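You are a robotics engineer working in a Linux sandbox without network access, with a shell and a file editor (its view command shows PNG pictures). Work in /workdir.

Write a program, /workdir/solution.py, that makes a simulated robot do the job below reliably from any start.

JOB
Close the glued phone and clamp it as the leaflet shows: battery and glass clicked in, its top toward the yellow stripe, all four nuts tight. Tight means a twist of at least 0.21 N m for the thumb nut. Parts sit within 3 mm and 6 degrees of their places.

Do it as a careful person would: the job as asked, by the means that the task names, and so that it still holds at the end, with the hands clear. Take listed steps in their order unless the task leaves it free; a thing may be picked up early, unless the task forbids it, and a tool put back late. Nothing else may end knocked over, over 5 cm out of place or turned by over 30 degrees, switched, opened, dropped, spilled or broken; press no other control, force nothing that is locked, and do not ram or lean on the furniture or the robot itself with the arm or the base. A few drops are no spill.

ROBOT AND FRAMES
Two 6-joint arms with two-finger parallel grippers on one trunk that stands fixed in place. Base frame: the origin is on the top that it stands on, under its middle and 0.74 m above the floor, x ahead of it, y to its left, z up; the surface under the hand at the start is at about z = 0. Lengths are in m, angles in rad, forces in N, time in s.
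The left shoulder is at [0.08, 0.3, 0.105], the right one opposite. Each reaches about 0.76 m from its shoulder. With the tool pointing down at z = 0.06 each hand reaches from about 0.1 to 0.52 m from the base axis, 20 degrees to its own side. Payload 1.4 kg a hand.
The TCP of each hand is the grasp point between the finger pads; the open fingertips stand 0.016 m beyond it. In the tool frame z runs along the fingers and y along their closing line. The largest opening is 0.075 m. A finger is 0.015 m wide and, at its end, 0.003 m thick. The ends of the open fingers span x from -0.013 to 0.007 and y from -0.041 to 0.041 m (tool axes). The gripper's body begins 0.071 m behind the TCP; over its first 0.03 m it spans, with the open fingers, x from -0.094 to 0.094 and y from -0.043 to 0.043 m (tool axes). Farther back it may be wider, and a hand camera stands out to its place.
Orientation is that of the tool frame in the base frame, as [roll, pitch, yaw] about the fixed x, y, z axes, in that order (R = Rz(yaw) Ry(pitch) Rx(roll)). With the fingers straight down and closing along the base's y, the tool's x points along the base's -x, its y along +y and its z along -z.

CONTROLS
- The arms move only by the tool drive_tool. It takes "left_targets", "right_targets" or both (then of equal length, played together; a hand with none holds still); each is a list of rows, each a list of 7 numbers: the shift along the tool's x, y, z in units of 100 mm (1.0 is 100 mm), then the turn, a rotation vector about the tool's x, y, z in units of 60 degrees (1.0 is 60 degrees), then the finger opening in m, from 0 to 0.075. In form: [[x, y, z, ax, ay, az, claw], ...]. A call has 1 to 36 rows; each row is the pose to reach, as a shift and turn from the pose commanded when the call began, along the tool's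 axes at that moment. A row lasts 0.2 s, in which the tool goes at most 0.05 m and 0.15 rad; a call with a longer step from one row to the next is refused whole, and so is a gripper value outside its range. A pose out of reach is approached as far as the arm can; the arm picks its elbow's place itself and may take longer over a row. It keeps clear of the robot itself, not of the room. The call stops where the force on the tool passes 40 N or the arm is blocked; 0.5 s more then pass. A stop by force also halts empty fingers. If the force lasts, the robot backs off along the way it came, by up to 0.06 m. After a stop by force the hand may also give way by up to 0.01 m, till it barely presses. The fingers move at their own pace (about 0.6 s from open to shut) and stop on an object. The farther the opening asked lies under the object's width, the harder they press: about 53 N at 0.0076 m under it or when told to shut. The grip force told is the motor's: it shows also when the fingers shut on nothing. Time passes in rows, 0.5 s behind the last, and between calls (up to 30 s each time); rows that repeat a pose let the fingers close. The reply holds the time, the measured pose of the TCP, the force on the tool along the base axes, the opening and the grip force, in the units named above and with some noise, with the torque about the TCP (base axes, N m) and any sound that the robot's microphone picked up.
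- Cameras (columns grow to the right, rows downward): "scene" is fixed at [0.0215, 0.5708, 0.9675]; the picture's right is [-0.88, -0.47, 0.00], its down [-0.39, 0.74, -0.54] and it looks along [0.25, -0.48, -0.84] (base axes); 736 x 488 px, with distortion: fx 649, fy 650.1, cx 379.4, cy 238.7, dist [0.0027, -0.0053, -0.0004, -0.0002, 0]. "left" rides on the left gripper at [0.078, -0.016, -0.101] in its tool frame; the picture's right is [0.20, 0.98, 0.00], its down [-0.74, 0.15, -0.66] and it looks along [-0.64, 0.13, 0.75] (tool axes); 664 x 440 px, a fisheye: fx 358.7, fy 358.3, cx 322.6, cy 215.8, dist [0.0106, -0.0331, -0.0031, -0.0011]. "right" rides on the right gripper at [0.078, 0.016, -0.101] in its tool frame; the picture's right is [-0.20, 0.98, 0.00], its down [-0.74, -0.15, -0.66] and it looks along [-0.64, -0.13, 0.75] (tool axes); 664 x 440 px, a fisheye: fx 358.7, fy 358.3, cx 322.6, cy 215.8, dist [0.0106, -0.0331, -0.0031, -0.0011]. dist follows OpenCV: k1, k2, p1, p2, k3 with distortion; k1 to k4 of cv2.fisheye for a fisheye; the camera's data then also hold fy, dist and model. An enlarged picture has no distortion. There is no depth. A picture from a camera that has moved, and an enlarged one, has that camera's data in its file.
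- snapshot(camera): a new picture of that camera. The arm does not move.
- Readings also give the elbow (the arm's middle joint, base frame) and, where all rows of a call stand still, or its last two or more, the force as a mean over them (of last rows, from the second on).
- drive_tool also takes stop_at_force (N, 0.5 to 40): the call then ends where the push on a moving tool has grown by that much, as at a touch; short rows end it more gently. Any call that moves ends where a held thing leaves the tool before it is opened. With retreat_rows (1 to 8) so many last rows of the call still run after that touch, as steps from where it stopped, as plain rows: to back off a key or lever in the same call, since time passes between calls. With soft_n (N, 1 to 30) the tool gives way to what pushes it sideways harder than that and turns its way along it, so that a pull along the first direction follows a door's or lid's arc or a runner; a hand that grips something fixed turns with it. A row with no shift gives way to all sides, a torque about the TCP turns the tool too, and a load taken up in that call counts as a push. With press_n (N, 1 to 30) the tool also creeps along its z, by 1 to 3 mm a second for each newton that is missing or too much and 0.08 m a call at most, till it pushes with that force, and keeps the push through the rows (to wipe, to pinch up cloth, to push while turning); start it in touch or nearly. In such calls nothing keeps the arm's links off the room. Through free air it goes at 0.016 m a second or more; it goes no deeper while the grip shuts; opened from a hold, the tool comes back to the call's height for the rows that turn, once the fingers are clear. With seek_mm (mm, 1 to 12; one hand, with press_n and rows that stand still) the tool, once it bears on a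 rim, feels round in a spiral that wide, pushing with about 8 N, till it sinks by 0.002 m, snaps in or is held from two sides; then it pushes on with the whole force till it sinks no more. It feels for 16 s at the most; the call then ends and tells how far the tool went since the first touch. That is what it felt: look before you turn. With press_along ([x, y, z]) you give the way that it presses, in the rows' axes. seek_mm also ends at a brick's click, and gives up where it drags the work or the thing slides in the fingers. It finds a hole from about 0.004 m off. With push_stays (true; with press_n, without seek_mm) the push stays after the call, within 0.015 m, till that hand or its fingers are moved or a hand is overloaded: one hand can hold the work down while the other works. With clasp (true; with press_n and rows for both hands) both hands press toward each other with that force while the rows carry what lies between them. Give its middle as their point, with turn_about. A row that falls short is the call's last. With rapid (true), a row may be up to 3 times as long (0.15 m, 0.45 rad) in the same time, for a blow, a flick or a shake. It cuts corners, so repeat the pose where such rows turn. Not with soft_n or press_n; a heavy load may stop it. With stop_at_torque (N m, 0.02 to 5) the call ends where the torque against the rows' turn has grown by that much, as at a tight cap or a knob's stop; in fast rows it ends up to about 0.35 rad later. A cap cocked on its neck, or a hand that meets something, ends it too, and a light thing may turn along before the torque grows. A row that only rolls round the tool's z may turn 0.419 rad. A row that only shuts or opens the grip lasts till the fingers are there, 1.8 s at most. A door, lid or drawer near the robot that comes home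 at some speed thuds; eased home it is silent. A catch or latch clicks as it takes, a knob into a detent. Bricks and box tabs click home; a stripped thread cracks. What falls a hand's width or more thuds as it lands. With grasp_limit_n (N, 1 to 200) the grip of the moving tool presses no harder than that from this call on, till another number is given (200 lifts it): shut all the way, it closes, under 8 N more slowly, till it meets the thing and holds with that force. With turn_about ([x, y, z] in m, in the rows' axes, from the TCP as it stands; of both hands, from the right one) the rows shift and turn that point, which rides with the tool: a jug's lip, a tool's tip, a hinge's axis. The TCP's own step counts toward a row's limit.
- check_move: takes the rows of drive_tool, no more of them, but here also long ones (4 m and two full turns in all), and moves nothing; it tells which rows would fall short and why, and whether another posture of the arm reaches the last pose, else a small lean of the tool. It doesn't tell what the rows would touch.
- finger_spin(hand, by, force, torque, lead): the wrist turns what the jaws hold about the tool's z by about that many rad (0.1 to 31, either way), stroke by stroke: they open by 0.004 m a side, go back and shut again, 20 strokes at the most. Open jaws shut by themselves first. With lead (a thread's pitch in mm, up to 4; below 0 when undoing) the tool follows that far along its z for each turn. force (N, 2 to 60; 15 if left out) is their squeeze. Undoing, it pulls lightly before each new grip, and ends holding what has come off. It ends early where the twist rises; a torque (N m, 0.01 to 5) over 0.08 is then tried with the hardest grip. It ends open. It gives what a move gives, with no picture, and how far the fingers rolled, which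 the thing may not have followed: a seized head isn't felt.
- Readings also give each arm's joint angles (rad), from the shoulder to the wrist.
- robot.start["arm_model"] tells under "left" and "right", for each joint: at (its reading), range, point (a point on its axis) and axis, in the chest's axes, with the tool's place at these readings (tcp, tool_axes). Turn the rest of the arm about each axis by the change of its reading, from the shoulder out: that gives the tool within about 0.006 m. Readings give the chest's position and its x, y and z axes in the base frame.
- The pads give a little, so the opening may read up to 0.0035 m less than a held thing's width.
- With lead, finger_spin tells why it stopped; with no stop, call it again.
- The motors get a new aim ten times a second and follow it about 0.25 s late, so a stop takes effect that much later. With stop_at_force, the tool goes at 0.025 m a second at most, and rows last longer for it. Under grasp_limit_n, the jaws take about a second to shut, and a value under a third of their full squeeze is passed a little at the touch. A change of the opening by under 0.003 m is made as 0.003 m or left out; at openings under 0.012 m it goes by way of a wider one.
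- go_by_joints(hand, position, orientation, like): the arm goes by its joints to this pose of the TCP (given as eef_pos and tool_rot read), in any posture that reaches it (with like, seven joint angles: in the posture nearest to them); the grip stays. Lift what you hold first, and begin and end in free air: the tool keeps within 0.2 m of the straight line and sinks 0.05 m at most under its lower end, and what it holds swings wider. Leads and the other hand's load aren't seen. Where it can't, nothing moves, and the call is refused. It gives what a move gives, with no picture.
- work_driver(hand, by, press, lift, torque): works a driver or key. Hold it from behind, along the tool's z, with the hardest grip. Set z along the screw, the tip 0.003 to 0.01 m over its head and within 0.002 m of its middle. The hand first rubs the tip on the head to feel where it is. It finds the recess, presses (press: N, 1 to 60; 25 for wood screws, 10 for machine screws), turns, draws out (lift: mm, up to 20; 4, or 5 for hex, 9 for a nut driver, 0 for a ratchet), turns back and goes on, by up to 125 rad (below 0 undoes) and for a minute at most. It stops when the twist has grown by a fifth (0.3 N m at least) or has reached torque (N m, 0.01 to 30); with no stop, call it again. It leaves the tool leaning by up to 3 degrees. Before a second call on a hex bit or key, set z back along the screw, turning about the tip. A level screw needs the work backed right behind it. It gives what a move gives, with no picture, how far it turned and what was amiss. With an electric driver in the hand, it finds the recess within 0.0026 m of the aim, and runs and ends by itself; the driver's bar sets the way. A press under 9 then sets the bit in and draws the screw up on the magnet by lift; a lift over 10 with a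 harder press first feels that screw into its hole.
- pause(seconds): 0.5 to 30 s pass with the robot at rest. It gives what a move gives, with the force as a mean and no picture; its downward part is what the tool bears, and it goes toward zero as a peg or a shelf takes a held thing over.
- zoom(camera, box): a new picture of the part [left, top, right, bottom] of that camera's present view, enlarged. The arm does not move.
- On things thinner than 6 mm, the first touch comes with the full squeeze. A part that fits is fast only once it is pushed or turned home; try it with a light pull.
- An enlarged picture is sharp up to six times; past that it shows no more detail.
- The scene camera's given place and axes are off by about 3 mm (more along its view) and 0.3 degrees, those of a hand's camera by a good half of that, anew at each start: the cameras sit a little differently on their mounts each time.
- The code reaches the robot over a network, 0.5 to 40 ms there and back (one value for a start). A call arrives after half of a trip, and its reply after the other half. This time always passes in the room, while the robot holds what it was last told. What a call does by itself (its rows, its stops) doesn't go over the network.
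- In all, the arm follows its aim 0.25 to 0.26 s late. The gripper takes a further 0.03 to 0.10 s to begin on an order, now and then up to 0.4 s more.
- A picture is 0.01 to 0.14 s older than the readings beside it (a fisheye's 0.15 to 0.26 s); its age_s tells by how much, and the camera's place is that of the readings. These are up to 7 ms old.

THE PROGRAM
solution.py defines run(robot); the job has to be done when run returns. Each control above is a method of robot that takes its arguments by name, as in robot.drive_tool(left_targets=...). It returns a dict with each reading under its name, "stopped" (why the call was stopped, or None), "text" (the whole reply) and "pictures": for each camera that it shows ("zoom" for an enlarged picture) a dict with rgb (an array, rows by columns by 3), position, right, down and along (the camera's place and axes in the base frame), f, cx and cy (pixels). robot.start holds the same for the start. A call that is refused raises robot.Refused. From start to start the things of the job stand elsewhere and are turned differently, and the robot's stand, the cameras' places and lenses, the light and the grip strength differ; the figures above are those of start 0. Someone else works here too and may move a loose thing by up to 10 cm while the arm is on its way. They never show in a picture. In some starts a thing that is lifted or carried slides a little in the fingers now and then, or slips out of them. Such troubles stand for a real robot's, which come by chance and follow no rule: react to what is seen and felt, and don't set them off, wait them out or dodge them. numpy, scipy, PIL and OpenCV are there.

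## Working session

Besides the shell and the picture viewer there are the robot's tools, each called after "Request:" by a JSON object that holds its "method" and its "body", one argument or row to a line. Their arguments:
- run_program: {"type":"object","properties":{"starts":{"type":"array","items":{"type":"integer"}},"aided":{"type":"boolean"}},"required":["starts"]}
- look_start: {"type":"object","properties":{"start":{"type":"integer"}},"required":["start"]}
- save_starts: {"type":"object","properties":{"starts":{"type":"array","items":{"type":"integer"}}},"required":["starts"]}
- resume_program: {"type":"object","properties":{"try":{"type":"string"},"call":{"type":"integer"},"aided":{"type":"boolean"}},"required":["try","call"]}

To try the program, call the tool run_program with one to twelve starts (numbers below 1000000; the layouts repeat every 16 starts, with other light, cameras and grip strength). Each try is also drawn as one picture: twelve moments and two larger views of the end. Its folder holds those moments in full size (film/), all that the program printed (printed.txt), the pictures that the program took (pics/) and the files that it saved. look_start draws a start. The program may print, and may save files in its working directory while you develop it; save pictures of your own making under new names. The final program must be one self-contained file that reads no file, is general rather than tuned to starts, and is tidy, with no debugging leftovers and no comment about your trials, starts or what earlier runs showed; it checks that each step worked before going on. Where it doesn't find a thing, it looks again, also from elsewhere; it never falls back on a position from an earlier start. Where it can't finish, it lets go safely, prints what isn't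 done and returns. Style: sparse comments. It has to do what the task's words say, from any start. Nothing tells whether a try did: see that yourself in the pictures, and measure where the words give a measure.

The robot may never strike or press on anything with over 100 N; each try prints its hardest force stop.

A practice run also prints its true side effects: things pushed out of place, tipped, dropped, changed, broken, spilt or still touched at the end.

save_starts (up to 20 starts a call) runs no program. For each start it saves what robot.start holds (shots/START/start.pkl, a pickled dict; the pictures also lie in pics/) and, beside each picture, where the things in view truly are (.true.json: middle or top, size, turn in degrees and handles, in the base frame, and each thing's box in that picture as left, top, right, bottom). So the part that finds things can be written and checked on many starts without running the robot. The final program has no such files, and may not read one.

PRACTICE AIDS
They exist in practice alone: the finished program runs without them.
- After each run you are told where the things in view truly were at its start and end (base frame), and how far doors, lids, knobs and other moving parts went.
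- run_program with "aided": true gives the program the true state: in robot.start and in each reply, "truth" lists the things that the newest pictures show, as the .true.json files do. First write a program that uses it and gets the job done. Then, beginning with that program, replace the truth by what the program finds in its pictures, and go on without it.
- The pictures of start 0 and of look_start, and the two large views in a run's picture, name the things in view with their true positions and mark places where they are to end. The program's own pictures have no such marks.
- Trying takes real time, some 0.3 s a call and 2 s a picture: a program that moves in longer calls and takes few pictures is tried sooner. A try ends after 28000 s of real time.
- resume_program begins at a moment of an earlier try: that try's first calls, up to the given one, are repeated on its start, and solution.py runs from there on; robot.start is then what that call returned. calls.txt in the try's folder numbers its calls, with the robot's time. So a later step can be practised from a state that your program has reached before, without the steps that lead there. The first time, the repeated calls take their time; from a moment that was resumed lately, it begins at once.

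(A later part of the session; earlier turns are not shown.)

Request:
{"method": "run_program", "body": {
  "starts": [300,301,302,303,304,305,306,307,308,309,310,311]
}}

```text
start 300: the program ran to its end; ended at 1417 s after 1182 calls; force stops 0; side effects: none; picture: runs/033_start300/film.png
truly, at the start (base frame, m): clamp base middle [0.317, -0.124, 0.03], turned 0.0 degrees; end cradle middle [0.47, -0.097, 0.011], turned -34.0 degrees; end cradle middle [0.477, -0.212, 0.011], turned -9.0 degrees; stop sleeve middle [0.263, -0.008, 0.014], turned -9.0 degrees; stop sleeve middle [0.182, 0.067, 0.014], turned -131.0 degrees; stop sleeve middle [0.177, -0.233, 0.014], turned 94.0 degrees; stop sleeve middle [0.226, -0.584, 0.014], turned 100.0 degrees; clamp bar middle [0.252, 0.115, 0.005], turned 174.0 degrees; clamp bar middle [0.341, -0.584, 0.005], turned 96.0 degrees; glued phone middle [0.363, 0.091, 0.016], turned -89.0 degrees; pressure pad middle [0.376, -0.484, 0.019], turned -82.0 degrees; thumb nut middle [0.081, -0.137, 0.008], turned 121.0 degrees; thumb nut middle [0.179, 0.218, 0.008], turned -131.0 degrees; thumb nut middle [0.319, -0.685, 0.008], turned 83.0 degrees; thumb nut middle [0.092, -0.513, 0.008], turned 44.0 degrees; slim battery pack middle [0.263, -0.354, 0.014], turned -102.0 degrees
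truly, at the end (base frame, m): clamp base middle [0.317, -0.124, 0.03], turned 0.0 degrees; end cradle middle [0.369, -0.124, 0.027], turned 0.0 degrees; end cradle middle [0.266, -0.123, 0.027], turned 179.0 degrees; stop sleeve middle [0.36, -0.069, 0.03], turned -10.0 degrees; stop sleeve middle [0.275, -0.179, 0.03], turned -139.0 degrees; stop sleeve middle [0.359, -0.179, 0.03], turned 111.0 degrees; stop sleeve middle [0.275, -0.068, 0.03], turned 101.0 degrees; clamp bar middle [0.275, -0.124, 0.049], turned 180.0 degrees; clamp bar middle [0.359, -0.124, 0.049], turned 179.0 degrees; glued phone middle [0.317, -0.123, 0.028], turned -1.0 degrees; pressure pad middle [0.317, -0.124, 0.047], turned 0.0 degrees; thumb nut middle [0.275, -0.179, 0.061], turned 25.0 degrees; thumb nut middle [0.36, -0.069, 0.061], turned 144.0 degrees; thumb nut middle [0.276, -0.069, 0.061], turned -117.0 degrees; thumb nut middle [0.359, -0.179, 0.061], turned 1.0 degrees; front glass middle [0.317, -0.123, 0.032], turned -1.0 degrees
The phone is closed and clamped.

start 301: the program ran to its end; ended at 1622 s after 1379 calls; force stops 0; side effects: none; picture: runs/033_start301/film.png
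truly, at the start (base frame, m): clamp base middle [0.328, 0.017, 0.03], turned 19.0 degrees; end cradle middle [0.165, 0.409, 0.011], turned 81.0 degrees; end cradle middle [0.149, -0.315, 0.011], turned 170.0 degrees; stop sleeve middle [0.168, -0.086, 0.014], turned -51.0 degrees; stop sleeve middle [0.491, 0.015, 0.014], turned -7.0 degrees; stop sleeve middle [0.474, -0.043, 0.014], turned 40.0 degrees; stop sleeve middle [0.116, -0.113, 0.014], turned 161.0 degrees; clamp bar middle [0.434, 0.376, 0.005], turned -97.0 degrees; clamp bar middle [0.371, -0.441, 0.005], turned 85.0 degrees; glued phone middle [0.388, 0.25, 0.016], turned -99.0 degrees; pressure pad middle [0.474, -0.405, 0.013], turned -20.0 degrees; thumb nut middle [0.223, 0.276, 0.008], turned 0.0 degrees; thumb nut middle [0.312, 0.471, 0.008], turned 54.0 degrees; thumb nut middle [0.31, -0.341, 0.008], turned -149.0 degrees; thumb nut middle [0.233, -0.163, 0.008], turned -155.0 degrees; slim battery pack middle [0.377, -0.197, 0.014], turned -87.0 degrees
truly, at the end (base frame, m): clamp base middle [0.328, 0.017, 0.03], turned 19.0 degrees; end cradle middle [0.377, 0.034, 0.027], turned 19.0 degrees; end cradle middle [0.28, 0.001, 0.027], turned -161.0 degrees; stop sleeve middle [0.306, -0.048, 0.03], turned 58.0 degrees; stop sleeve middle [0.35, 0.083, 0.03], turned -78.0 degrees; stop sleeve middle [0.386, -0.022, 0.03], turned 44.0 degrees; stop sleeve middle [0.271, 0.056, 0.03], turned 143.0 degrees; clamp bar middle [0.368, 0.031, 0.049], turned -162.0 degrees; clamp bar middle [0.29, 0.003, 0.049], turned -161.0 degrees; glued phone middle [0.329, 0.018, 0.028], turned 19.0 degrees; pressure pad middle [0.327, 0.017, 0.046], turned 19.0 degrees; thumb nut middle [0.35, 0.083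, 0.061], turned -53.0 degrees; thumb nut middle [0.386, -0.021, 0.061], turned -10.0 degrees; thumb nut middle [0.307, -0.048, 0.061], turned -152.0 degrees; thumb nut middle [0.271, 0.056, 0.061], turned -167.0 degrees; front glass middle [0.329, 0.018, 0.032], turned 19.0 degrees
The phone is closed and clamped.

start 302: the program ran to its end; ended at 2308 s after 2161 calls; force stops 0; side effects: none; picture: runs/033_start302/film.png
truly, at the start (base frame, m): clamp base middle [0.372, 0.115, 0.03], turned 85.0 degrees; end cradle middle [0.236, 0.134, 0.011], turned -64.0 degrees; end cradle middle [0.3, -0.052, 0.011], turned -94.0 degrees; stop sleeve middle [0.479, 0.569, 0.014], turned -5.0 degrees; stop sleeve middle [0.398, 0.535, 0.014], turned 109.0 degrees; stop sleeve middle [0.191, -0.116, 0.014], turned -32.0 degrees; stop sleeve middle [0.245, 0.059, 0.014], turned 156.0 degrees; clamp bar middle [0.239, 0.299, 0.005], turned 0.0 degrees; clamp bar middle [0.485, -0.276, 0.005], turned -116.0 degrees; glued phone middle [0.37, 0.366, 0.016], turned -77.0 degrees; pressure pad middle [0.32, -0.196, 0.016], turned 162.0 degrees; thumb nut middle [0.497, 0.089, 0.008], turned -94.0 degrees; thumb nut middle [0.185, 0.451, 0.008], turned -62.0 degrees; thumb nut middle [0.122, -0.026, 0.008], turned -52.0 degrees; thumb nut middle [0.22, -0.318, 0.008], turned -36.0 degrees; slim battery pack middle [0.406, -0.105, 0.014], turned -90.0 degrees
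truly, at the end (base frame, m): clamp base middle [0.372, 0.115, 0.03], turned 85.0 degrees; end cradle middle [0.376, 0.166, 0.027], turned 85.0 degrees; end cradle middle [0.368, 0.064, 0.027], turned -94.0 degrees; stop sleeve middle [0.43, 0.153, 0.03], turned -134.0 degrees; stop sleeve middle [0.424, 0.068, 0.03], turned 107.0 degrees; stop sleeve middle [0.314, 0.077, 0.03], turned -113.0 degrees; stop sleeve middle [0.321, 0.162, 0.03], turned 137.0 degrees; clamp bar middle [0.37, 0.074, 0.049], turned -95.0 degrees; clamp bar middle [0.376, 0.156, 0.049], turned -95.0 degrees; glued phone middle [0.372, 0.116, 0.028], turned 85.0 degrees; pressure pad middle [0.371, 0.114, 0.046], turned -95.0 degrees; thumb nut middle [0.43, 0.153, 0.061], turned -129.0 degrees; thumb nut middle [0.321, 0.161, 0.061], turned -26.0 degrees; thumb nut middle [0.423, 0.069, 0.061], turned 38.0 degrees; thumb nut middle [0.314, 0.078, 0.061], turned -42.0 degrees; glass board middle [0.417, 0.376, 0.006], turned -77.0 degrees
The phone is closed and clamped.

start 303: the program ran to its end; ended at 1747 s after 1446 calls; force stops 0; side effects: none; picture: runs/033_start303/film.png
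truly, at the start (base frame, m): clamp base middle [0.403, -0.057, 0.03], turned 126.0 degrees; end cradle middle [0.157, -0.073, 0.011], turned 156.0 degrees; end cradle middle [0.236, -0.338, 0.011], turned 110.0 degrees; stop sleeve middle [0.232, 0.143, 0.014], turned 34.0 degrees; stop sleeve middle [0.271, 0.275, 0.014], turned 48.0 degrees; stop sleeve middle [0.244, -0.021, 0.014], turned -174.0 degrees; stop sleeve middle [0.221, -0.155, 0.014], turned -110.0 degrees; clamp bar middle [0.487, 0.33, 0.005], turned 104.0 degrees; clamp bar middle [0.258, -0.52, 0.005], turned 55.0 degrees; glued phone middle [0.413, 0.165, 0.016], turned -90.0 degrees; pressure pad middle [0.438, -0.458, 0.013], turned -20.0 degrees; thumb nut middle [0.151, 0.272, 0.008], turned -46.0 degrees; thumb nut middle [0.22, 0.305, 0.008], turned -147.0 degrees; thumb nut middle [0.323, -0.403, 0.008], turned 144.0 degrees; thumb nut middle [0.265, -0.223, 0.008], turned 104.0 degrees; slim battery pack middle [0.359, -0.276, 0.014], turned -90.0 degrees
truly, at the end (base frame, m): clamp base middle [0.403, -0.058, 0.03], turned 126.0 degrees; end cradle middle [0.373, -0.016, 0.027], turned 126.0 degrees; end cradle middle [0.433, -0.099, 0.027], turned -54.0 degrees; stop sleeve middle [0.472, -0.06, 0.03], turned -2.0 degrees; stop sleeve middle [0.423, 0.009, 0.03], turned -36.0 degrees; stop sleeve middle [0.383, -0.124, 0.03], turned -158.0 degrees; stop sleeve middle [0.334, -0.056, 0.03], turned -104.0 degrees; clamp bar middle [0.378, -0.023, 0.049], turned -54.0 degrees; clamp bar middle [0.428, -0.093, 0.049], turned 126.0 degrees; glued phone middle [0.402, -0.057, 0.028], turned 126.0 degrees; pressure pad middle [0.403, -0.06, 0.047], turned -54.0 degrees; thumb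 nut middle [0.473, -0.059, 0.061], turned -52.0 degrees; thumb nut middle [0.423, 0.009, 0.061], turned 127.0 degrees; thumb nut middle [0.334, -0.056, 0.061], turned -140.0 degrees; thumb nut middle [0.383, -0.124, 0.061], turned 86.0 degrees; front glass middle [0.402, -0.057, 0.032], turned 126.0 degrees
The phone is closed and clamped.

start 304: the program ran to its end; ended at 1624 s after 1330 calls; force stops 0; side effects: none; picture: runs/033_start304/film.png
truly, at the start (base frame, m): clamp base middle [0.376, 0.03, 0.03], turned -90.0 degrees; end cradle middle [0.496, 0.082, 0.011], turned 13.0 degrees; end cradle middle [0.222, 0.094, 0.011], turned -105.0 degrees; stop sleeve middle [0.36, 0.38, 0.014], turned 50.0 degrees; stop sleeve middle [0.472, 0.464, 0.014], turned 61.0 degrees; stop sleeve middle [0.255, -0.178, 0.014], turned -89.0 degrees; stop sleeve middle [0.178, -0.176, 0.014], turned 157.0 degrees; clamp bar middle [0.601, 0.401, 0.005], turned -67.0 degrees; clamp bar middle [0.368, -0.428, 0.005], turned -69.0 degrees; glued phone middle [0.408, 0.26, 0.016], turned -88.0 degrees; pressure pad middle [0.516, -0.329, 0.013], turned -178.0 degrees; thumb nut middle [0.201, 0.297, 0.008], turned 78.0 degrees; thumb nut middle [0.152, -0.008, 0.008], turned 117.0 degrees; thumb nut middle [0.484, -0.071, 0.008], turned -132.0 degrees; thumb nut middle [0.259, -0.104, 0.008], turned -29.0 degrees; slim battery pack middle [0.396, -0.199, 0.014], turned -92.0 degrees
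truly, at the end (base frame, m): clamp base middle [0.376, 0.03, 0.03], turned -90.0 degrees; end cradle middle [0.376, 0.081, 0.027], turned 90.0 degrees; end cradle middle [0.375, -0.021, 0.027], turned -90.0 degrees; stop sleeve middle [0.321, 0.072, 0.03], turned -102.0 degrees; stop sleeve middle [0.431, 0.072, 0.03], turned 46.0 degrees; stop sleeve middle [0.321, -0.012, 0.03], turned -150.0 degrees; stop sleeve middle [0.431, -0.013, 0.03], turned 82.0 degrees; clamp bar middle [0.375, 0.071, 0.049], turned -90.0 degrees; clamp bar middle [0.376, -0.012, 0.049], turned -90.0 degrees; glued phone middle [0.375, 0.03, 0.028], turned -90.0 degrees; pressure pad middle [0.376, 0.03, 0.047], turned -90.0 degrees; thumb nut middle [0.431, 0.072, 0.061], turned 7.0 degrees; thumb nut middle [0.321, -0.012, 0.061], turned 24.0 degrees; thumb nut middle [0.431, -0.012, 0.061], turned 131.0 degrees; thumb nut middle [0.321, 0.072, 0.061], turned -164.0 degrees; front glass middle [0.375, 0.03, 0.032], turned -90.0 degrees
The phone is closed and clamped.

start 305: the program ran to its end; ended at 1650 s after 1395 calls; force stops 0; side effects: none; picture: runs/033_start305/film.png
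truly, at the start (base frame, m): clamp base middle [0.39, -0.139, 0.03], turned 9.0 degrees; end cradle middle [0.183, 0.253, 0.011], turned -154.0 degrees; end cradle middle [0.175, -0.378, 0.011], turned -64.0 degrees; stop sleeve middle [0.126, -0.134, 0.014], turned 135.0 degrees; stop sleeve middle [0.315, 0.357, 0.014], turned -106.0 degrees; stop sleeve middle [0.21, -0.219, 0.014], turned 19.0 degrees; stop sleeve middle [0.223, -0.49, 0.014], turned 20.0 degrees; clamp bar middle [0.429, 0.275, 0.005], turned -119.0 degrees; clamp bar middle [0.293, -0.438, 0.005], turned 22.0 degrees; glued phone middle [0.308, 0.063, 0.016], turned -79.0 degrees; pressure pad middle [0.495, -0.511, 0.013], turned -146.0 degrees; thumb nut middle [0.195, -0.139, 0.008], turned 101.0 degrees; thumb nut middle [0.181, 0.057, 0.008], turned -110.0 degrees; thumb nut middle [0.274, -0.292, 0.008], turned -163.0 degrees; thumb nut middle [0.146, -0.208, 0.008], turned 109.0 degrees; slim battery pack middle [0.403, -0.354, 0.014], turned -90.0 degrees
truly, at the end (base frame, m): clamp base middle [0.39, -0.139, 0.03], turned 10.0 degrees; end cradle middle [0.441, -0.13, 0.027], turned 10.0 degrees; end cradle middle [0.34, -0.147, 0.027], turned -170.0 degrees; stop sleeve middle [0.358, -0.199, 0.03], turned -126.0 degrees; stop sleeve middle [0.341, -0.091, 0.03], turned 84.0 degrees; stop sleeve middle [0.441, -0.186, 0.03], turned 119.0 degrees; stop sleeve middle [0.423, -0.078, 0.03], turned -59.0 degrees; clamp bar middle [0.432, -0.132, 0.049], turned -170.0 degrees; clamp bar middle [0.35, -0.145, 0.049], turned -171.0 degrees; glued phone middle [0.391, -0.138, 0.028], turned 10.0 degrees; pressure pad middle [0.389, -0.14, 0.046], turned -171.0 degrees; thumb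 nut middle [0.358, -0.2, 0.061], turned 37.0 degrees; thumb nut middle [0.34, -0.092, 0.061], turned -169.0 degrees; thumb nut middle [0.441, -0.186, 0.061], turned -150.0 degrees; thumb nut middle [0.423, -0.078, 0.061], turned -159.0 degrees; front glass middle [0.391, -0.138, 0.032], turned 10.0 degrees
The phone is closed and clamped.

start 306: the program ran to its end; ended at 3477 s after 3196 calls; force stops 1, the hardest at 40 N; side effects: none; picture: runs/033_start306/film.png
truly, at the start (base frame, m): clamp base middle [0.438, -0.102, 0.03], turned 163.0 degrees; end cradle middle [0.234, 0.033, 0.011], turned -168.0 degrees; end cradle middle [0.154, -0.151, 0.011], turned -80.0 degrees; stop sleeve middle [0.374, 0.026, 0.014], turned 99.0 degrees; stop sleeve middle [0.61, 0.271, 0.014], turned -105.0 degrees; stop sleeve middle [0.127, -0.396, 0.014], turned -4.0 degrees; stop sleeve middle [0.162, -0.056, 0.014], turned 27.0 degrees; clamp bar middle [0.48, 0.381, 0.005], turned 37.0 degrees; clamp bar middle [0.32, -0.416, 0.005], turned -90.0 degrees; glued phone middle [0.39, 0.155, 0.016], turned -89.0 degrees; pressure pad middle [0.435, -0.486, 0.013], turned 34.0 degrees; thumb nut middle [0.279, -0.192, 0.008], turned -52.0 degrees; thumb nut middle [0.264, 0.212, 0.008], turned 122.0 degrees; thumb nut middle [0.174, -0.309, 0.008], turned -55.0 degrees; thumb nut middle [0.172, -0.507, 0.008], turned 18.0 degrees; slim battery pack middle [0.378, -0.303, 0.014], turned -89.0 degrees
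truly, at the end (base frame, m): clamp base middle [0.438, -0.102, 0.03], turned 163.0 degrees; end cradle middle [0.389, -0.088, 0.027], turned 163.0 degrees; end cradle middle [0.487, -0.117, 0.027], turned -17.0 degrees; stop sleeve middle [0.462, -0.167, 0.03], turned 112.0 degrees; stop sleeve middle [0.495, -0.062, 0.03], turned 129.0 degrees; stop sleeve middle [0.414, -0.038, 0.03], turned -80.0 degrees; stop sleeve middle [0.382, -0.142, 0.03], turned -54.0 degrees; clamp bar middle [0.479, -0.115, 0.049], turned 163.0 degrees; clamp bar middle [0.398, -0.09, 0.049], turned -17.0 degrees; glued phone middle [0.437, -0.103, 0.028], turned 163.0 degrees; pressure pad middle [0.438, -0.101, 0.047], turned -17.0 degrees; thumb nut middle [0.462, -0.167, 0.061], turned -76.0 degrees; thumb nut middle [0.414, -0.037, 0.061], turned 51.0 degrees; thumb nut middle [0.494, -0.062, 0.061], turned -1.0 degrees; thumb nut middle [0.382, -0.142, 0.061], turned 108.0 degrees; front glass middle [0.437, -0.103, 0.032], turned 163.0 degrees
The phone is closed and clamped.

start 307: the program ran to its end; ended at 1729 s after 1454 calls; force stops 0; side effects: none; picture: runs/033_start307/film.png
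truly, at the start (base frame, m): clamp base middle [0.409, 0.011, 0.03], turned 7.0 degrees; end cradle middle [0.203, 0.437, 0.011], turned -5.0 degrees; end cradle middle [0.253, 0.177, 0.011], turned 122.0 degrees; stop sleeve middle [0.365, 0.43, 0.014], turned 147.0 degrees; stop sleeve middle [0.456, 0.427, 0.014], turned -115.0 degrees; stop sleeve middle [0.292, -0.407, 0.014], turned 81.0 degrees; stop sleeve middle [0.226, -0.308, 0.014], turned 48.0 degrees; clamp bar middle [0.297, 0.558, 0.005], turned 155.0 degrees; clamp bar middle [0.167, -0.179, 0.005], turned -41.0 degrees; glued phone middle [0.384, 0.262, 0.016], turned -92.0 degrees; pressure pad middle [0.429, -0.412, 0.013], turned -113.0 degrees; thumb nut middle [0.264, -0.081, 0.008], turned -87.0 degrees; thumb nut middle [0.433, 0.127, 0.008], turned 129.0 degrees; thumb nut middle [0.201, 0.099, 0.008], turned 176.0 degrees; thumb nut middle [0.279, -0.331, 0.008], turned 35.0 degrees; slim battery pack middle [0.4, -0.234, 0.014], turned -81.0 degrees
truly, at the end (base frame, m): clamp base middle [0.409, 0.011, 0.03], turned 7.0 degrees; end cradle middle [0.359, 0.005, 0.027], turned -174.0 degrees; end cradle middle [0.46, 0.016, 0.027], turned 6.0 degrees; stop sleeve middle [0.361, 0.06, 0.03], turned 155.0 degrees; stop sleeve middle [0.445, 0.07, 0.03], turned -155.0 degrees; stop sleeve middle [0.373, -0.048, 0.03], turned 150.0 degrees; stop sleeve middle [0.457, -0.039, 0.03], turned -79.0 degrees; clamp bar middle [0.368, 0.006, 0.049], turned 7.0 degrees; clamp bar middle [0.452, 0.017, 0.049], turned 6.0 degrees; glued phone middle [0.41, 0.011, 0.028], turned 6.0 degrees; pressure pad middle [0.41, 0.01, 0.047], turned -173.0 degrees; thumb nut middle [0.361, 0.061, 0.061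], turned -142.0 degrees; thumb nut middle [0.457, -0.039, 0.061], turned -178.0 degrees; thumb nut middle [0.445, 0.07, 0.061], turned 119.0 degrees; thumb nut middle [0.374, -0.048, 0.061], turned 10.0 degrees; front glass middle [0.41, 0.011, 0.032], turned 6.0 degrees
The phone is closed and clamped.

start 308: the program ran to its end; ended at 1592 s after 1316 calls; force stops 0; side effects: none; picture: runs/033_start308/film.png
truly, at the start (base frame, m): clamp base middle [0.406, -0.15, 0.03], turned -94.0 degrees; end cradle middle [0.203, -0.044, 0.011], turned 24.0 degrees; end cradle middle [0.232, -0.455, 0.011], turned 168.0 degrees; stop sleeve middle [0.219, -0.227, 0.014], turned 126.0 degrees; stop sleeve middle [0.24, 0.038, 0.014], turned -170.0 degrees; stop sleeve middle [0.227, -0.352, 0.014], turned -114.0 degrees; clamp bar middle [0.364, 0.292, 0.005], turned 54.0 degrees; clamp bar middle [0.094, -0.487, 0.005], turned -152.0 degrees; glued phone middle [0.412, 0.065, 0.016], turned -92.0 degrees; pressure pad middle [0.345, -0.495, 0.016], turned -69.0 degrees; thumb nut middle [0.264, -0.174, 0.008], turned 160.0 degrees; thumb nut middle [0.316, 0.008, 0.008], turned 1.0 degrees; thumb nut middle [0.429, -0.632, 0.008], turned -148.0 degrees; thumb nut middle [0.292, -0.252, 0.008], turned -99.0 degrees; slim battery pack middle [0.368, -0.373, 0.014], turned -88.0 degrees; front glass middle [0.508, 0.061, 0.014], turned -92.0 degrees
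truly, at the end (base frame, m): clamp base middle [0.406, -0.15, 0.03], turned -95.0 degrees; end cradle middle [0.401, -0.201, 0.027], turned -95.0 degrees; end cradle middle [0.41, -0.099, 0.027], turned 85.0 degrees; stop sleeve middle [0.355, -0.104, 0.03], turned 114.0 degrees; stop sleeve middle [0.458, -0.196, 0.03], turned 172.0 degrees; stop sleeve middle [0.347, -0.187, 0.03], turned -133.0 degrees; stop sleeve middle [0.464, -0.113, 0.03], turned 140.0 degrees; clamp bar middle [0.409, -0.108, 0.049], turned 85.0 degrees; clamp bar middle [0.402, -0.191, 0.049], turned -94.0 degrees; glued phone middle [0.406, -0.149, 0.028], turned -94.0 degrees; pressure pad middle [0.405, -0.15, 0.047], turned 85.0 degrees; thumb nut middle [0.458, -0.196, 0.061], turned 134.0 degrees; thumb nut middle [0.348, -0.188, 0.061], turned -70.0 degrees; thumb nut middle [0.464, -0.113, 0.061], turned -127.0 degrees; thumb nut middle [0.355, -0.104, 0.061], turned 47.0 degrees; front glass middle [0.406, -0.149, 0.032], turned -94.0 degrees
The phone is closed and clamped.

start 309: the program ran to its end; ended at 1428 s after 1196 calls; force stops 0; side effects: none; picture: runs/033_start309/film.png
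truly, at the start (base frame, m): clamp base middle [0.326, -0.245, 0.03], turned -94.0 degrees; end cradle middle [0.123, 0.056, 0.011], turned -177.0 degrees; end cradle middle [0.165, -0.532, 0.011], turned 106.0 degrees; stop sleeve middle [0.301, 0.152, 0.014], turned -137.0 degrees; stop sleeve middle [0.223, 0.103, 0.014], turned -65.0 degrees; stop sleeve middle [0.261, -0.641, 0.014], turned -180.0 degrees; clamp bar middle [0.104, -0.128, 0.005], turned -141.0 degrees; clamp bar middle [0.513, -0.624, 0.005], turned 73.0 degrees; glued phone middle [0.302, 0.0, 0.016], turned -92.0 degrees; pressure pad middle [0.423, -0.546, 0.023], turned -76.0 degrees; thumb nut middle [0.454, -0.217, 0.008], turned -175.0 degrees; thumb nut middle [0.311, 0.229, 0.008], turned 79.0 degrees; thumb nut middle [0.2, -0.324, 0.008], turned 42.0 degrees; thumb nut middle [0.35, -0.717, 0.008], turned -9.0 degrees; slim battery pack middle [0.342, -0.481, 0.014], turned -82.0 degrees; front glass middle [0.398, -0.003, 0.014], turned -92.0 degrees
truly, at the end (base frame, m): clamp base middle [0.326, -0.245, 0.03], turned -94.0 degrees; end cradle middle [0.322, -0.296, 0.027], turned -95.0 degrees; end cradle middle [0.33, -0.194, 0.027], turned 86.0 degrees; stop sleeve middle [0.384, -0.207, 0.03], turned -50.0 degrees; stop sleeve middle [0.377, -0.291, 0.03], turned 77.0 degrees; stop sleeve middle [0.274, -0.199, 0.03], turned 102.0 degrees; stop sleeve middle [0.268, -0.283, 0.03], turned 64.0 degrees; clamp bar middle [0.322, -0.286, 0.049], turned 86.0 degrees; clamp bar middle [0.329, -0.202, 0.049], turned 85.0 degrees; glued phone middle [0.325, -0.245, 0.028], turned -94.0 degrees; pressure pad middle [0.325, -0.244, 0.047], turned -94.0 degrees; thumb nut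 middle [0.268, -0.283, 0.061], turned 27.0 degrees; thumb nut middle [0.384, -0.207, 0.061], turned 35.0 degrees; thumb nut middle [0.275, -0.199, 0.061], turned 73.0 degrees; thumb nut middle [0.378, -0.291, 0.061], turned 0.0 degrees; front glass middle [0.325, -0.245, 0.032], turned -94.0 degrees
The phone is closed and clamped.

start 310: the program ran to its end; ended at 1730 s after 1451 calls; force stops 0; side effects: none; picture: runs/033_start310/film.png
truly, at the start (base frame, m): clamp base middle [0.376, 0.052, 0.03], turned -166.0 degrees; end cradle middle [0.14, -0.018, 0.011], turned -85.0 degrees; end cradle middle [0.26, -0.117, 0.011], turned -11.0 degrees; stop sleeve middle [0.159, 0.056, 0.014], turned -67.0 degrees; stop sleeve middle [0.295, 0.217, 0.014], turned 81.0 degrees; stop sleeve middle [0.487, -0.363, 0.014], turned 108.0 degrees; clamp bar middle [0.288, 0.458, 0.005], turned -131.0 degrees; clamp bar middle [0.356, -0.318, 0.005], turned -93.0 degrees; glued phone middle [0.413, 0.265, 0.016], turned -90.0 degrees; pressure pad middle [0.339, -0.319, 0.023], turned -135.0 degrees; thumb nut middle [0.439, 0.447, 0.008], turned 47.0 degrees; thumb nut middle [0.196, 0.226, 0.008], turned -89.0 degrees; thumb nut middle [0.532, -0.018, 0.008], turned -86.0 degrees; thumb nut middle [0.256, -0.246, 0.008], turned -135.0 degrees; slim battery pack middle [0.403, -0.17, 0.014], turned -93.0 degrees; front glass middle [0.509, 0.265, 0.014], turned -90.0 degrees
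truly, at the end (base frame, m): clamp base middle [0.376, 0.051, 0.03], turned -167.0 degrees; end cradle middle [0.327, 0.04, 0.027], turned -167.0 degrees; end cradle middle [0.426, 0.063, 0.027], turned 13.0 degrees; stop sleeve middle [0.405, 0.114, 0.03], turned -19.0 degrees; stop sleeve middle [0.429, 0.008, 0.03], turned 16.0 degrees; stop sleeve middle [0.322, 0.095, 0.03], turned -158.0 degrees; stop sleeve middle [0.349, -0.012, 0.03], turned -30.0 degrees; clamp bar middle [0.335, 0.041, 0.049], turned 13.0 degrees; clamp bar middle [0.417, 0.06, 0.049], turned 13.0 degrees; glued phone middle [0.377, 0.051, 0.028], turned -167.0 degrees; pressure pad middle [0.376, 0.051, 0.047], turned -167.0 degrees; thumb nut middle [0.323, 0.095, 0.061], turned -37.0 degrees; thumb nut middle [0.405, 0.115, 0.061], turned -72.0 degrees; thumb nut middle [0.43, 0.008, 0.061], turned -78.0 degrees; thumb nut middle [0.348, -0.012, 0.061], turned -112.0 degrees; front glass middle [0.377, 0.051, 0.032], turned -167.0 degrees
The phone is closed and clamped.

start 311: the program ran to its end; ended at 1808 s after 1530 calls; force stops 0; side effects: none; picture: runs/033_start311/film.png
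truly, at the start (base frame, m): clamp base middle [0.429, -0.043, 0.03], turned 19.0 degrees; end cradle middle [0.194, -0.111, 0.011], turned 108.0 degrees; end cradle middle [0.25, -0.269, 0.011], turned -14.0 degrees; stop sleeve middle [0.258, -0.006, 0.014], turned -180.0 degrees; stop sleeve middle [0.149, 0.233, 0.014], turned 139.0 degrees; stop sleeve middle [0.178, -0.426, 0.014], turned 50.0 degrees; stop sleeve middle [0.182, -0.198, 0.014], turned 171.0 degrees; clamp bar middle [0.385, 0.402, 0.005], turned -168.0 degrees; clamp bar middle [0.432, -0.55, 0.005], turned -119.0 degrees; glued phone middle [0.413, 0.165, 0.016], turned -90.0 degrees; pressure pad middle [0.46, -0.241, 0.023], turned -75.0 degrees; thumb nut middle [0.559, 0.319, 0.008], turned -142.0 degrees; thumb nut middle [0.274, 0.234, 0.008], turned -67.0 degrees; thumb nut middle [0.162, -0.289, 0.008], turned 127.0 degrees; thumb nut middle [0.28, -0.387, 0.008], turned -97.0 degrees; slim battery pack middle [0.38, -0.305, 0.014], turned -91.0 degrees
truly, at the end (base frame, m): clamp base middle [0.429, -0.043, 0.03], turned 19.0 degrees; end cradle middle [0.381, -0.059, 0.027], turned -161.0 degrees; end cradle middle [0.477, -0.025, 0.027], turned 19.0 degrees; stop sleeve middle [0.371, -0.005, 0.03], turned -117.0 degrees; stop sleeve middle [0.45, 0.023, 0.03], turned -160.0 degrees; stop sleeve middle [0.487, -0.081, 0.03], turned -36.0 degrees; stop sleeve middle [0.407, -0.108, 0.03], turned 105.0 degrees; clamp bar middle [0.468, -0.029, 0.049], turned 19.0 degrees; clamp bar middle [0.389, -0.056, 0.049], turned 19.0 degrees; glued phone middle [0.43, -0.041, 0.028], turned 19.0 degrees; pressure pad middle [0.429, -0.042, 0.047], turned -161.0 degrees; thumb nut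 middle [0.451, 0.023, 0.061], turned 162.0 degrees; thumb nut middle [0.371, -0.005, 0.061], turned -159.0 degrees; thumb nut middle [0.487, -0.081, 0.061], turned 154.0 degrees; thumb nut middle [0.408, -0.108, 0.061], turned -9.0 degrees; front glass middle [0.43, -0.041, 0.032], turned 19.0 degrees
The phone is closed and clamped.
```

```bash
cd /workdir && ls runs/033_start306 && cat runs/033_start306/printed.txt && head -c 1500 runs/033_start306/calls.txt && echo && grep -n -i "stop" runs/033_start306/calls.txt | cut -c1-220 | head -40
```

```text
calls.txt
film
film.png
pics
printed.txt
solution.py
The phone is closed and clamped.
1 0.1 s snapshot
2 1.3 s check_move
3 3.2 s drive_tool
4 3.3 s check_move
5 5.6 s drive_tool
6 6.6 s pause
7 6.7 s snapshot
8 7.3 s snapshot
9 8.1 s snapshot
10 8.3 s zoom
11 8.4 s check_move
12 11.6 s drive_tool
13 12.6 s pause
14 12.6 s snapshot
15 13.0 s check_move
16 15.8 s drive_tool
17 16.8 s pause
18 16.8 s snapshot
19 16.9 s check_move
20 21.1 s drive_tool
21 22.1 s pause
22 22.1 s snapshot
23 22.4 s check_move
24 25.1 s drive_tool
25 26.2 s pause
26 26.2 s snapshot
27 26.4 s check_move
28 29.6 s drive_tool
29 29.6 s check_move
30 32.8 s drive_tool
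31 33.8 s pause
32 33.8 s snapshot
33 33.9 s check_move
34 35.8 s drive_tool
35 36.9 s pause
36 36.9 s snapshot
37 37.1 s check_move
38 40.1 s drive_tool
39 41.1 s pause
40 41.1 s snapshot
41 41.4 s check_move
42 43.5 s drive_tool
43 44.5 s pause
44 44.6 s snapshot
45 44.9 s check_move
46 47.4 s drive_tool
47 48.4 s pause
48 48.5 s snapshot
49 50.3 s zoom
50 50.4 s zoom
51 51.1 s zoom
52 51.2 s zoom
53 51.5 s zoom
54 51.6 s zoom
55 51.8 s zoom
56 51.9 s check_move
57 54.3 s drive_tool
58 54.3 s check_move
59 55.9 s drive_tool
60 56.9 s pause
61 56.9 s snapshot
62 57.9 s zoom
63 58.0 s zoom
64 58.7 s zoom
65 59.0 s zoom
66 59.5 s check_move
67 61.9 s drive_tool
68 62.9 s pause
69 62.9 s snapshot
70 65.0 s zoom
71 65.6 s check_move
72 68.1 s drive_tool
73 68.2 s check_move
74 71.7 s drive_tool
75 72.8 s pause
76 72.8 s snapshot
77 73.5 s zoom
78 73.7 s zoom
79 73.9 s check_move
80 76.2 s drive_tool
81 77.2 s pause
82 77.3 s s
```

View /workdir/runs/033_start306/film.png

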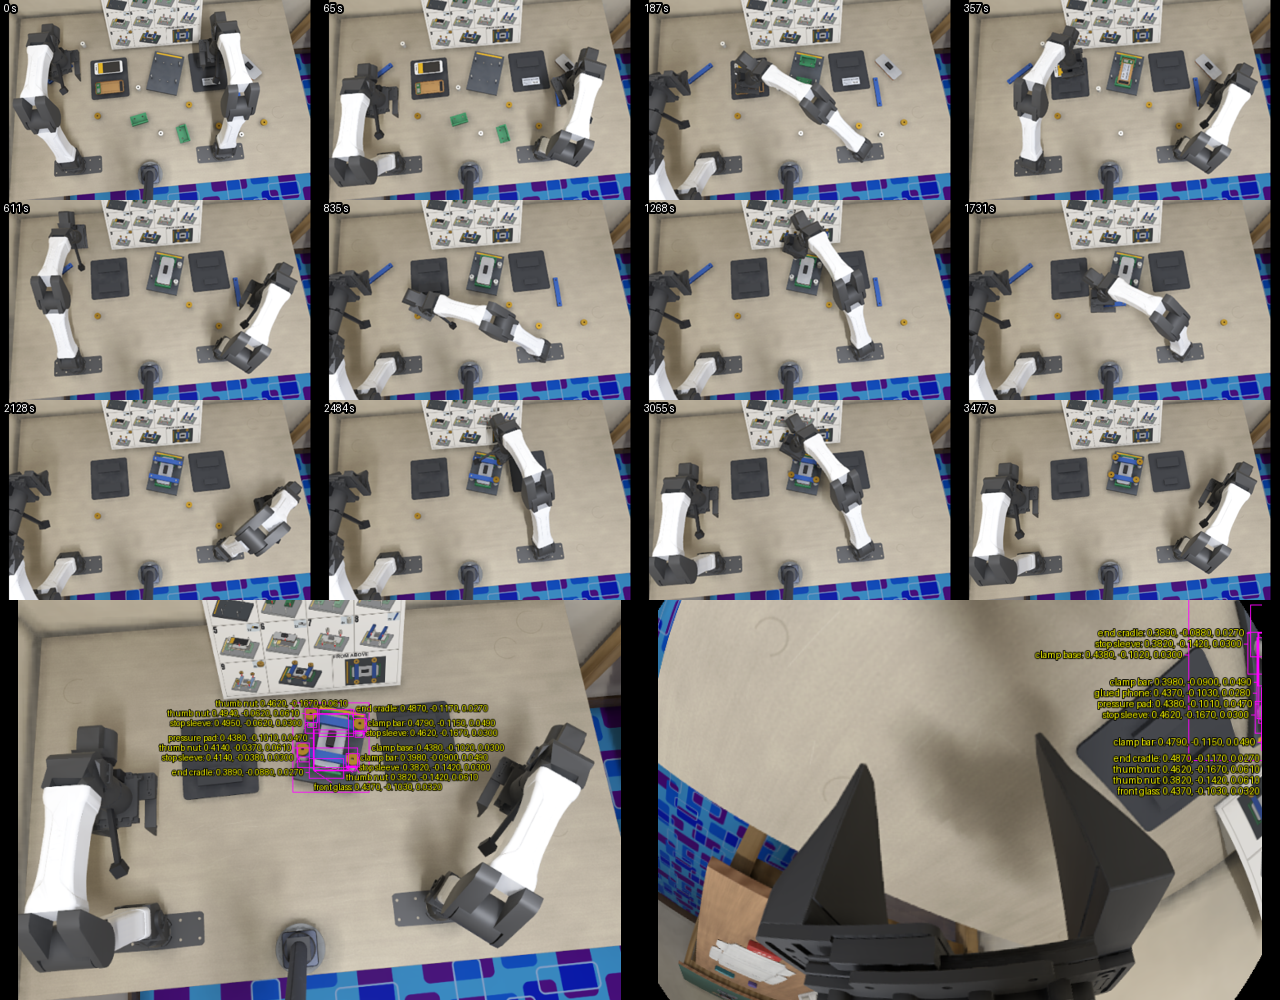

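View /workdir/runs/033_start302/film.png

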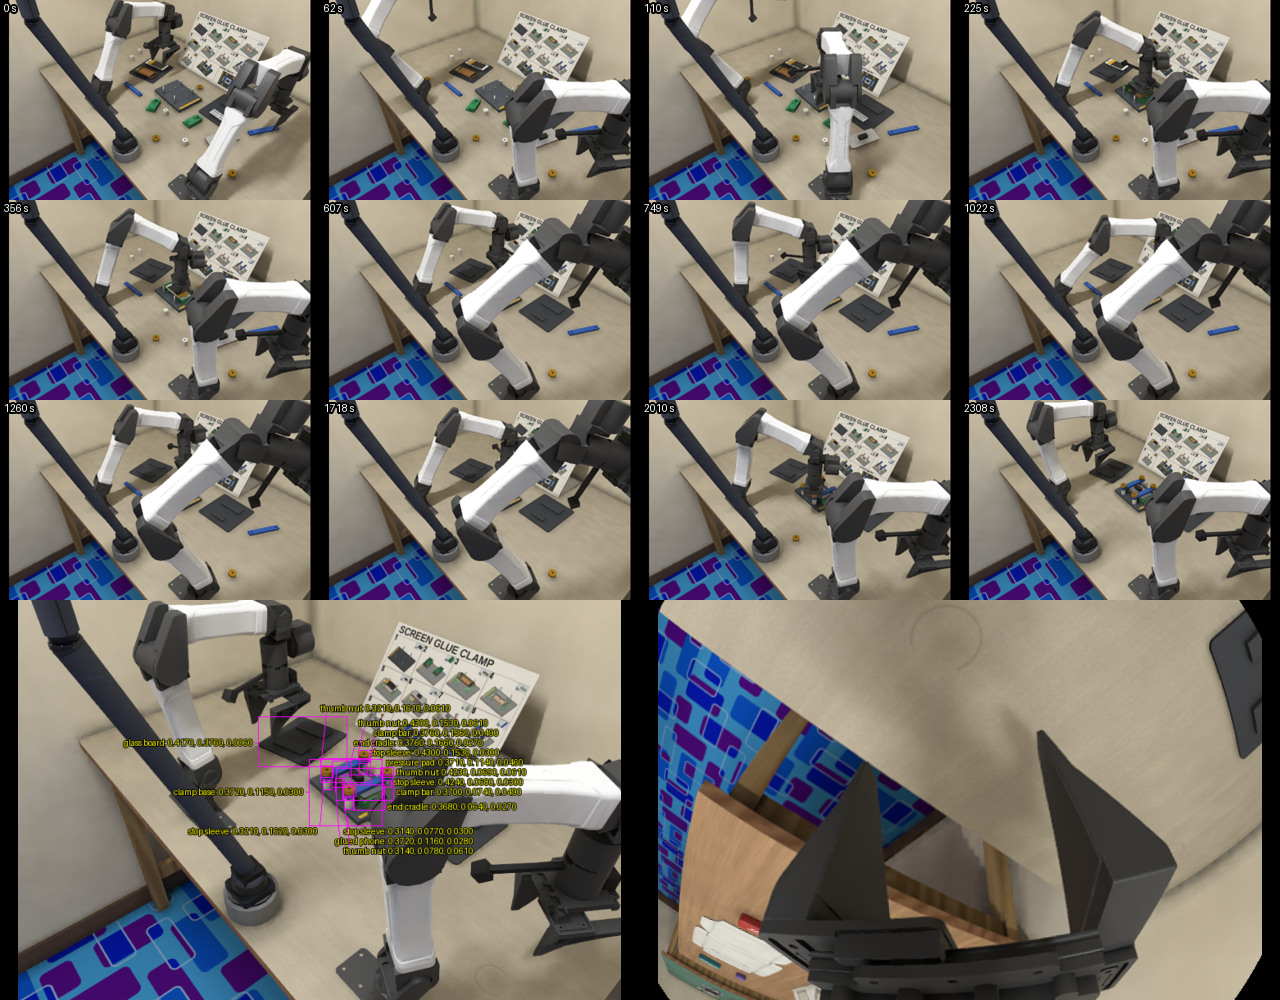

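```bash
cd /workdir && ls runs/033_start306/pics | wc -l && ls runs/033_start306/pics | head -20 && ls runs/033_start306/pics | tail -5 && ls runs/033_start306/film && for s in 300 301 302 303 304 305 306 307 308 309 310 311; do echo $s $(awk '{print $4}' runs/033_start$s/calls.txt | sort | uniq -c | tr '\n' ' '); done
```

```text
1836
000_left.json
000_left.png
000_right.json
000_right.png
000_scene.json
000_scene.png
001_scene.json
001_scene.png
008_left.json
008_left.png
009_right.json
009_right.png
010_scene.json
010_scene.png
011_zoom.json
011_zoom.png
015_right.json
015_right.png
020_right.json
020_right.png
994_zoom.png
996_right.json
996_right.png
997_zoom.json
997_zoom.png
00_0s.png
01_65s.png
02_187s.png
03_357s.png
04_611s.png
05_835s.png
06_1268s.png
07_1731s.png
08_2128s.png
09_2484s.png
10_3055s.png
11_3477s.png
300 78 check_move 632 drive_tool 70 pause 189 snapshot 213 zoom
301 90 check_move 751 drive_tool 72 pause 221 snapshot 245 zoom
302 110 check_move 1189 drive_tool 109 pause 352 snapshot 401 zoom
303 88 check_move 844 drive_tool 75 pause 202 snapshot 237 zoom
304 88 check_move 743 drive_tool 70 pause 205 snapshot 224 zoom
305 89 check_move 792 drive_tool 77 pause 202 snapshot 235 zoom
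306 127 check_move 2017 drive_tool 137 pause 419 snapshot 496 zoom
307 88 check_move 815 drive_tool 72 pause 227 snapshot 252 zoom
308 84 check_move 735 drive_tool 75 pause 197 snapshot 225 zoom
309 76 check_move 637 drive_tool 69 pause 193 snapshot 221 zoom
310 100 check_move 797 drive_tool 85 pause 230 snapshot 239 zoom
311 88 check_move 904 drive_tool 73 pause 214 snapshot 251 zoom
```

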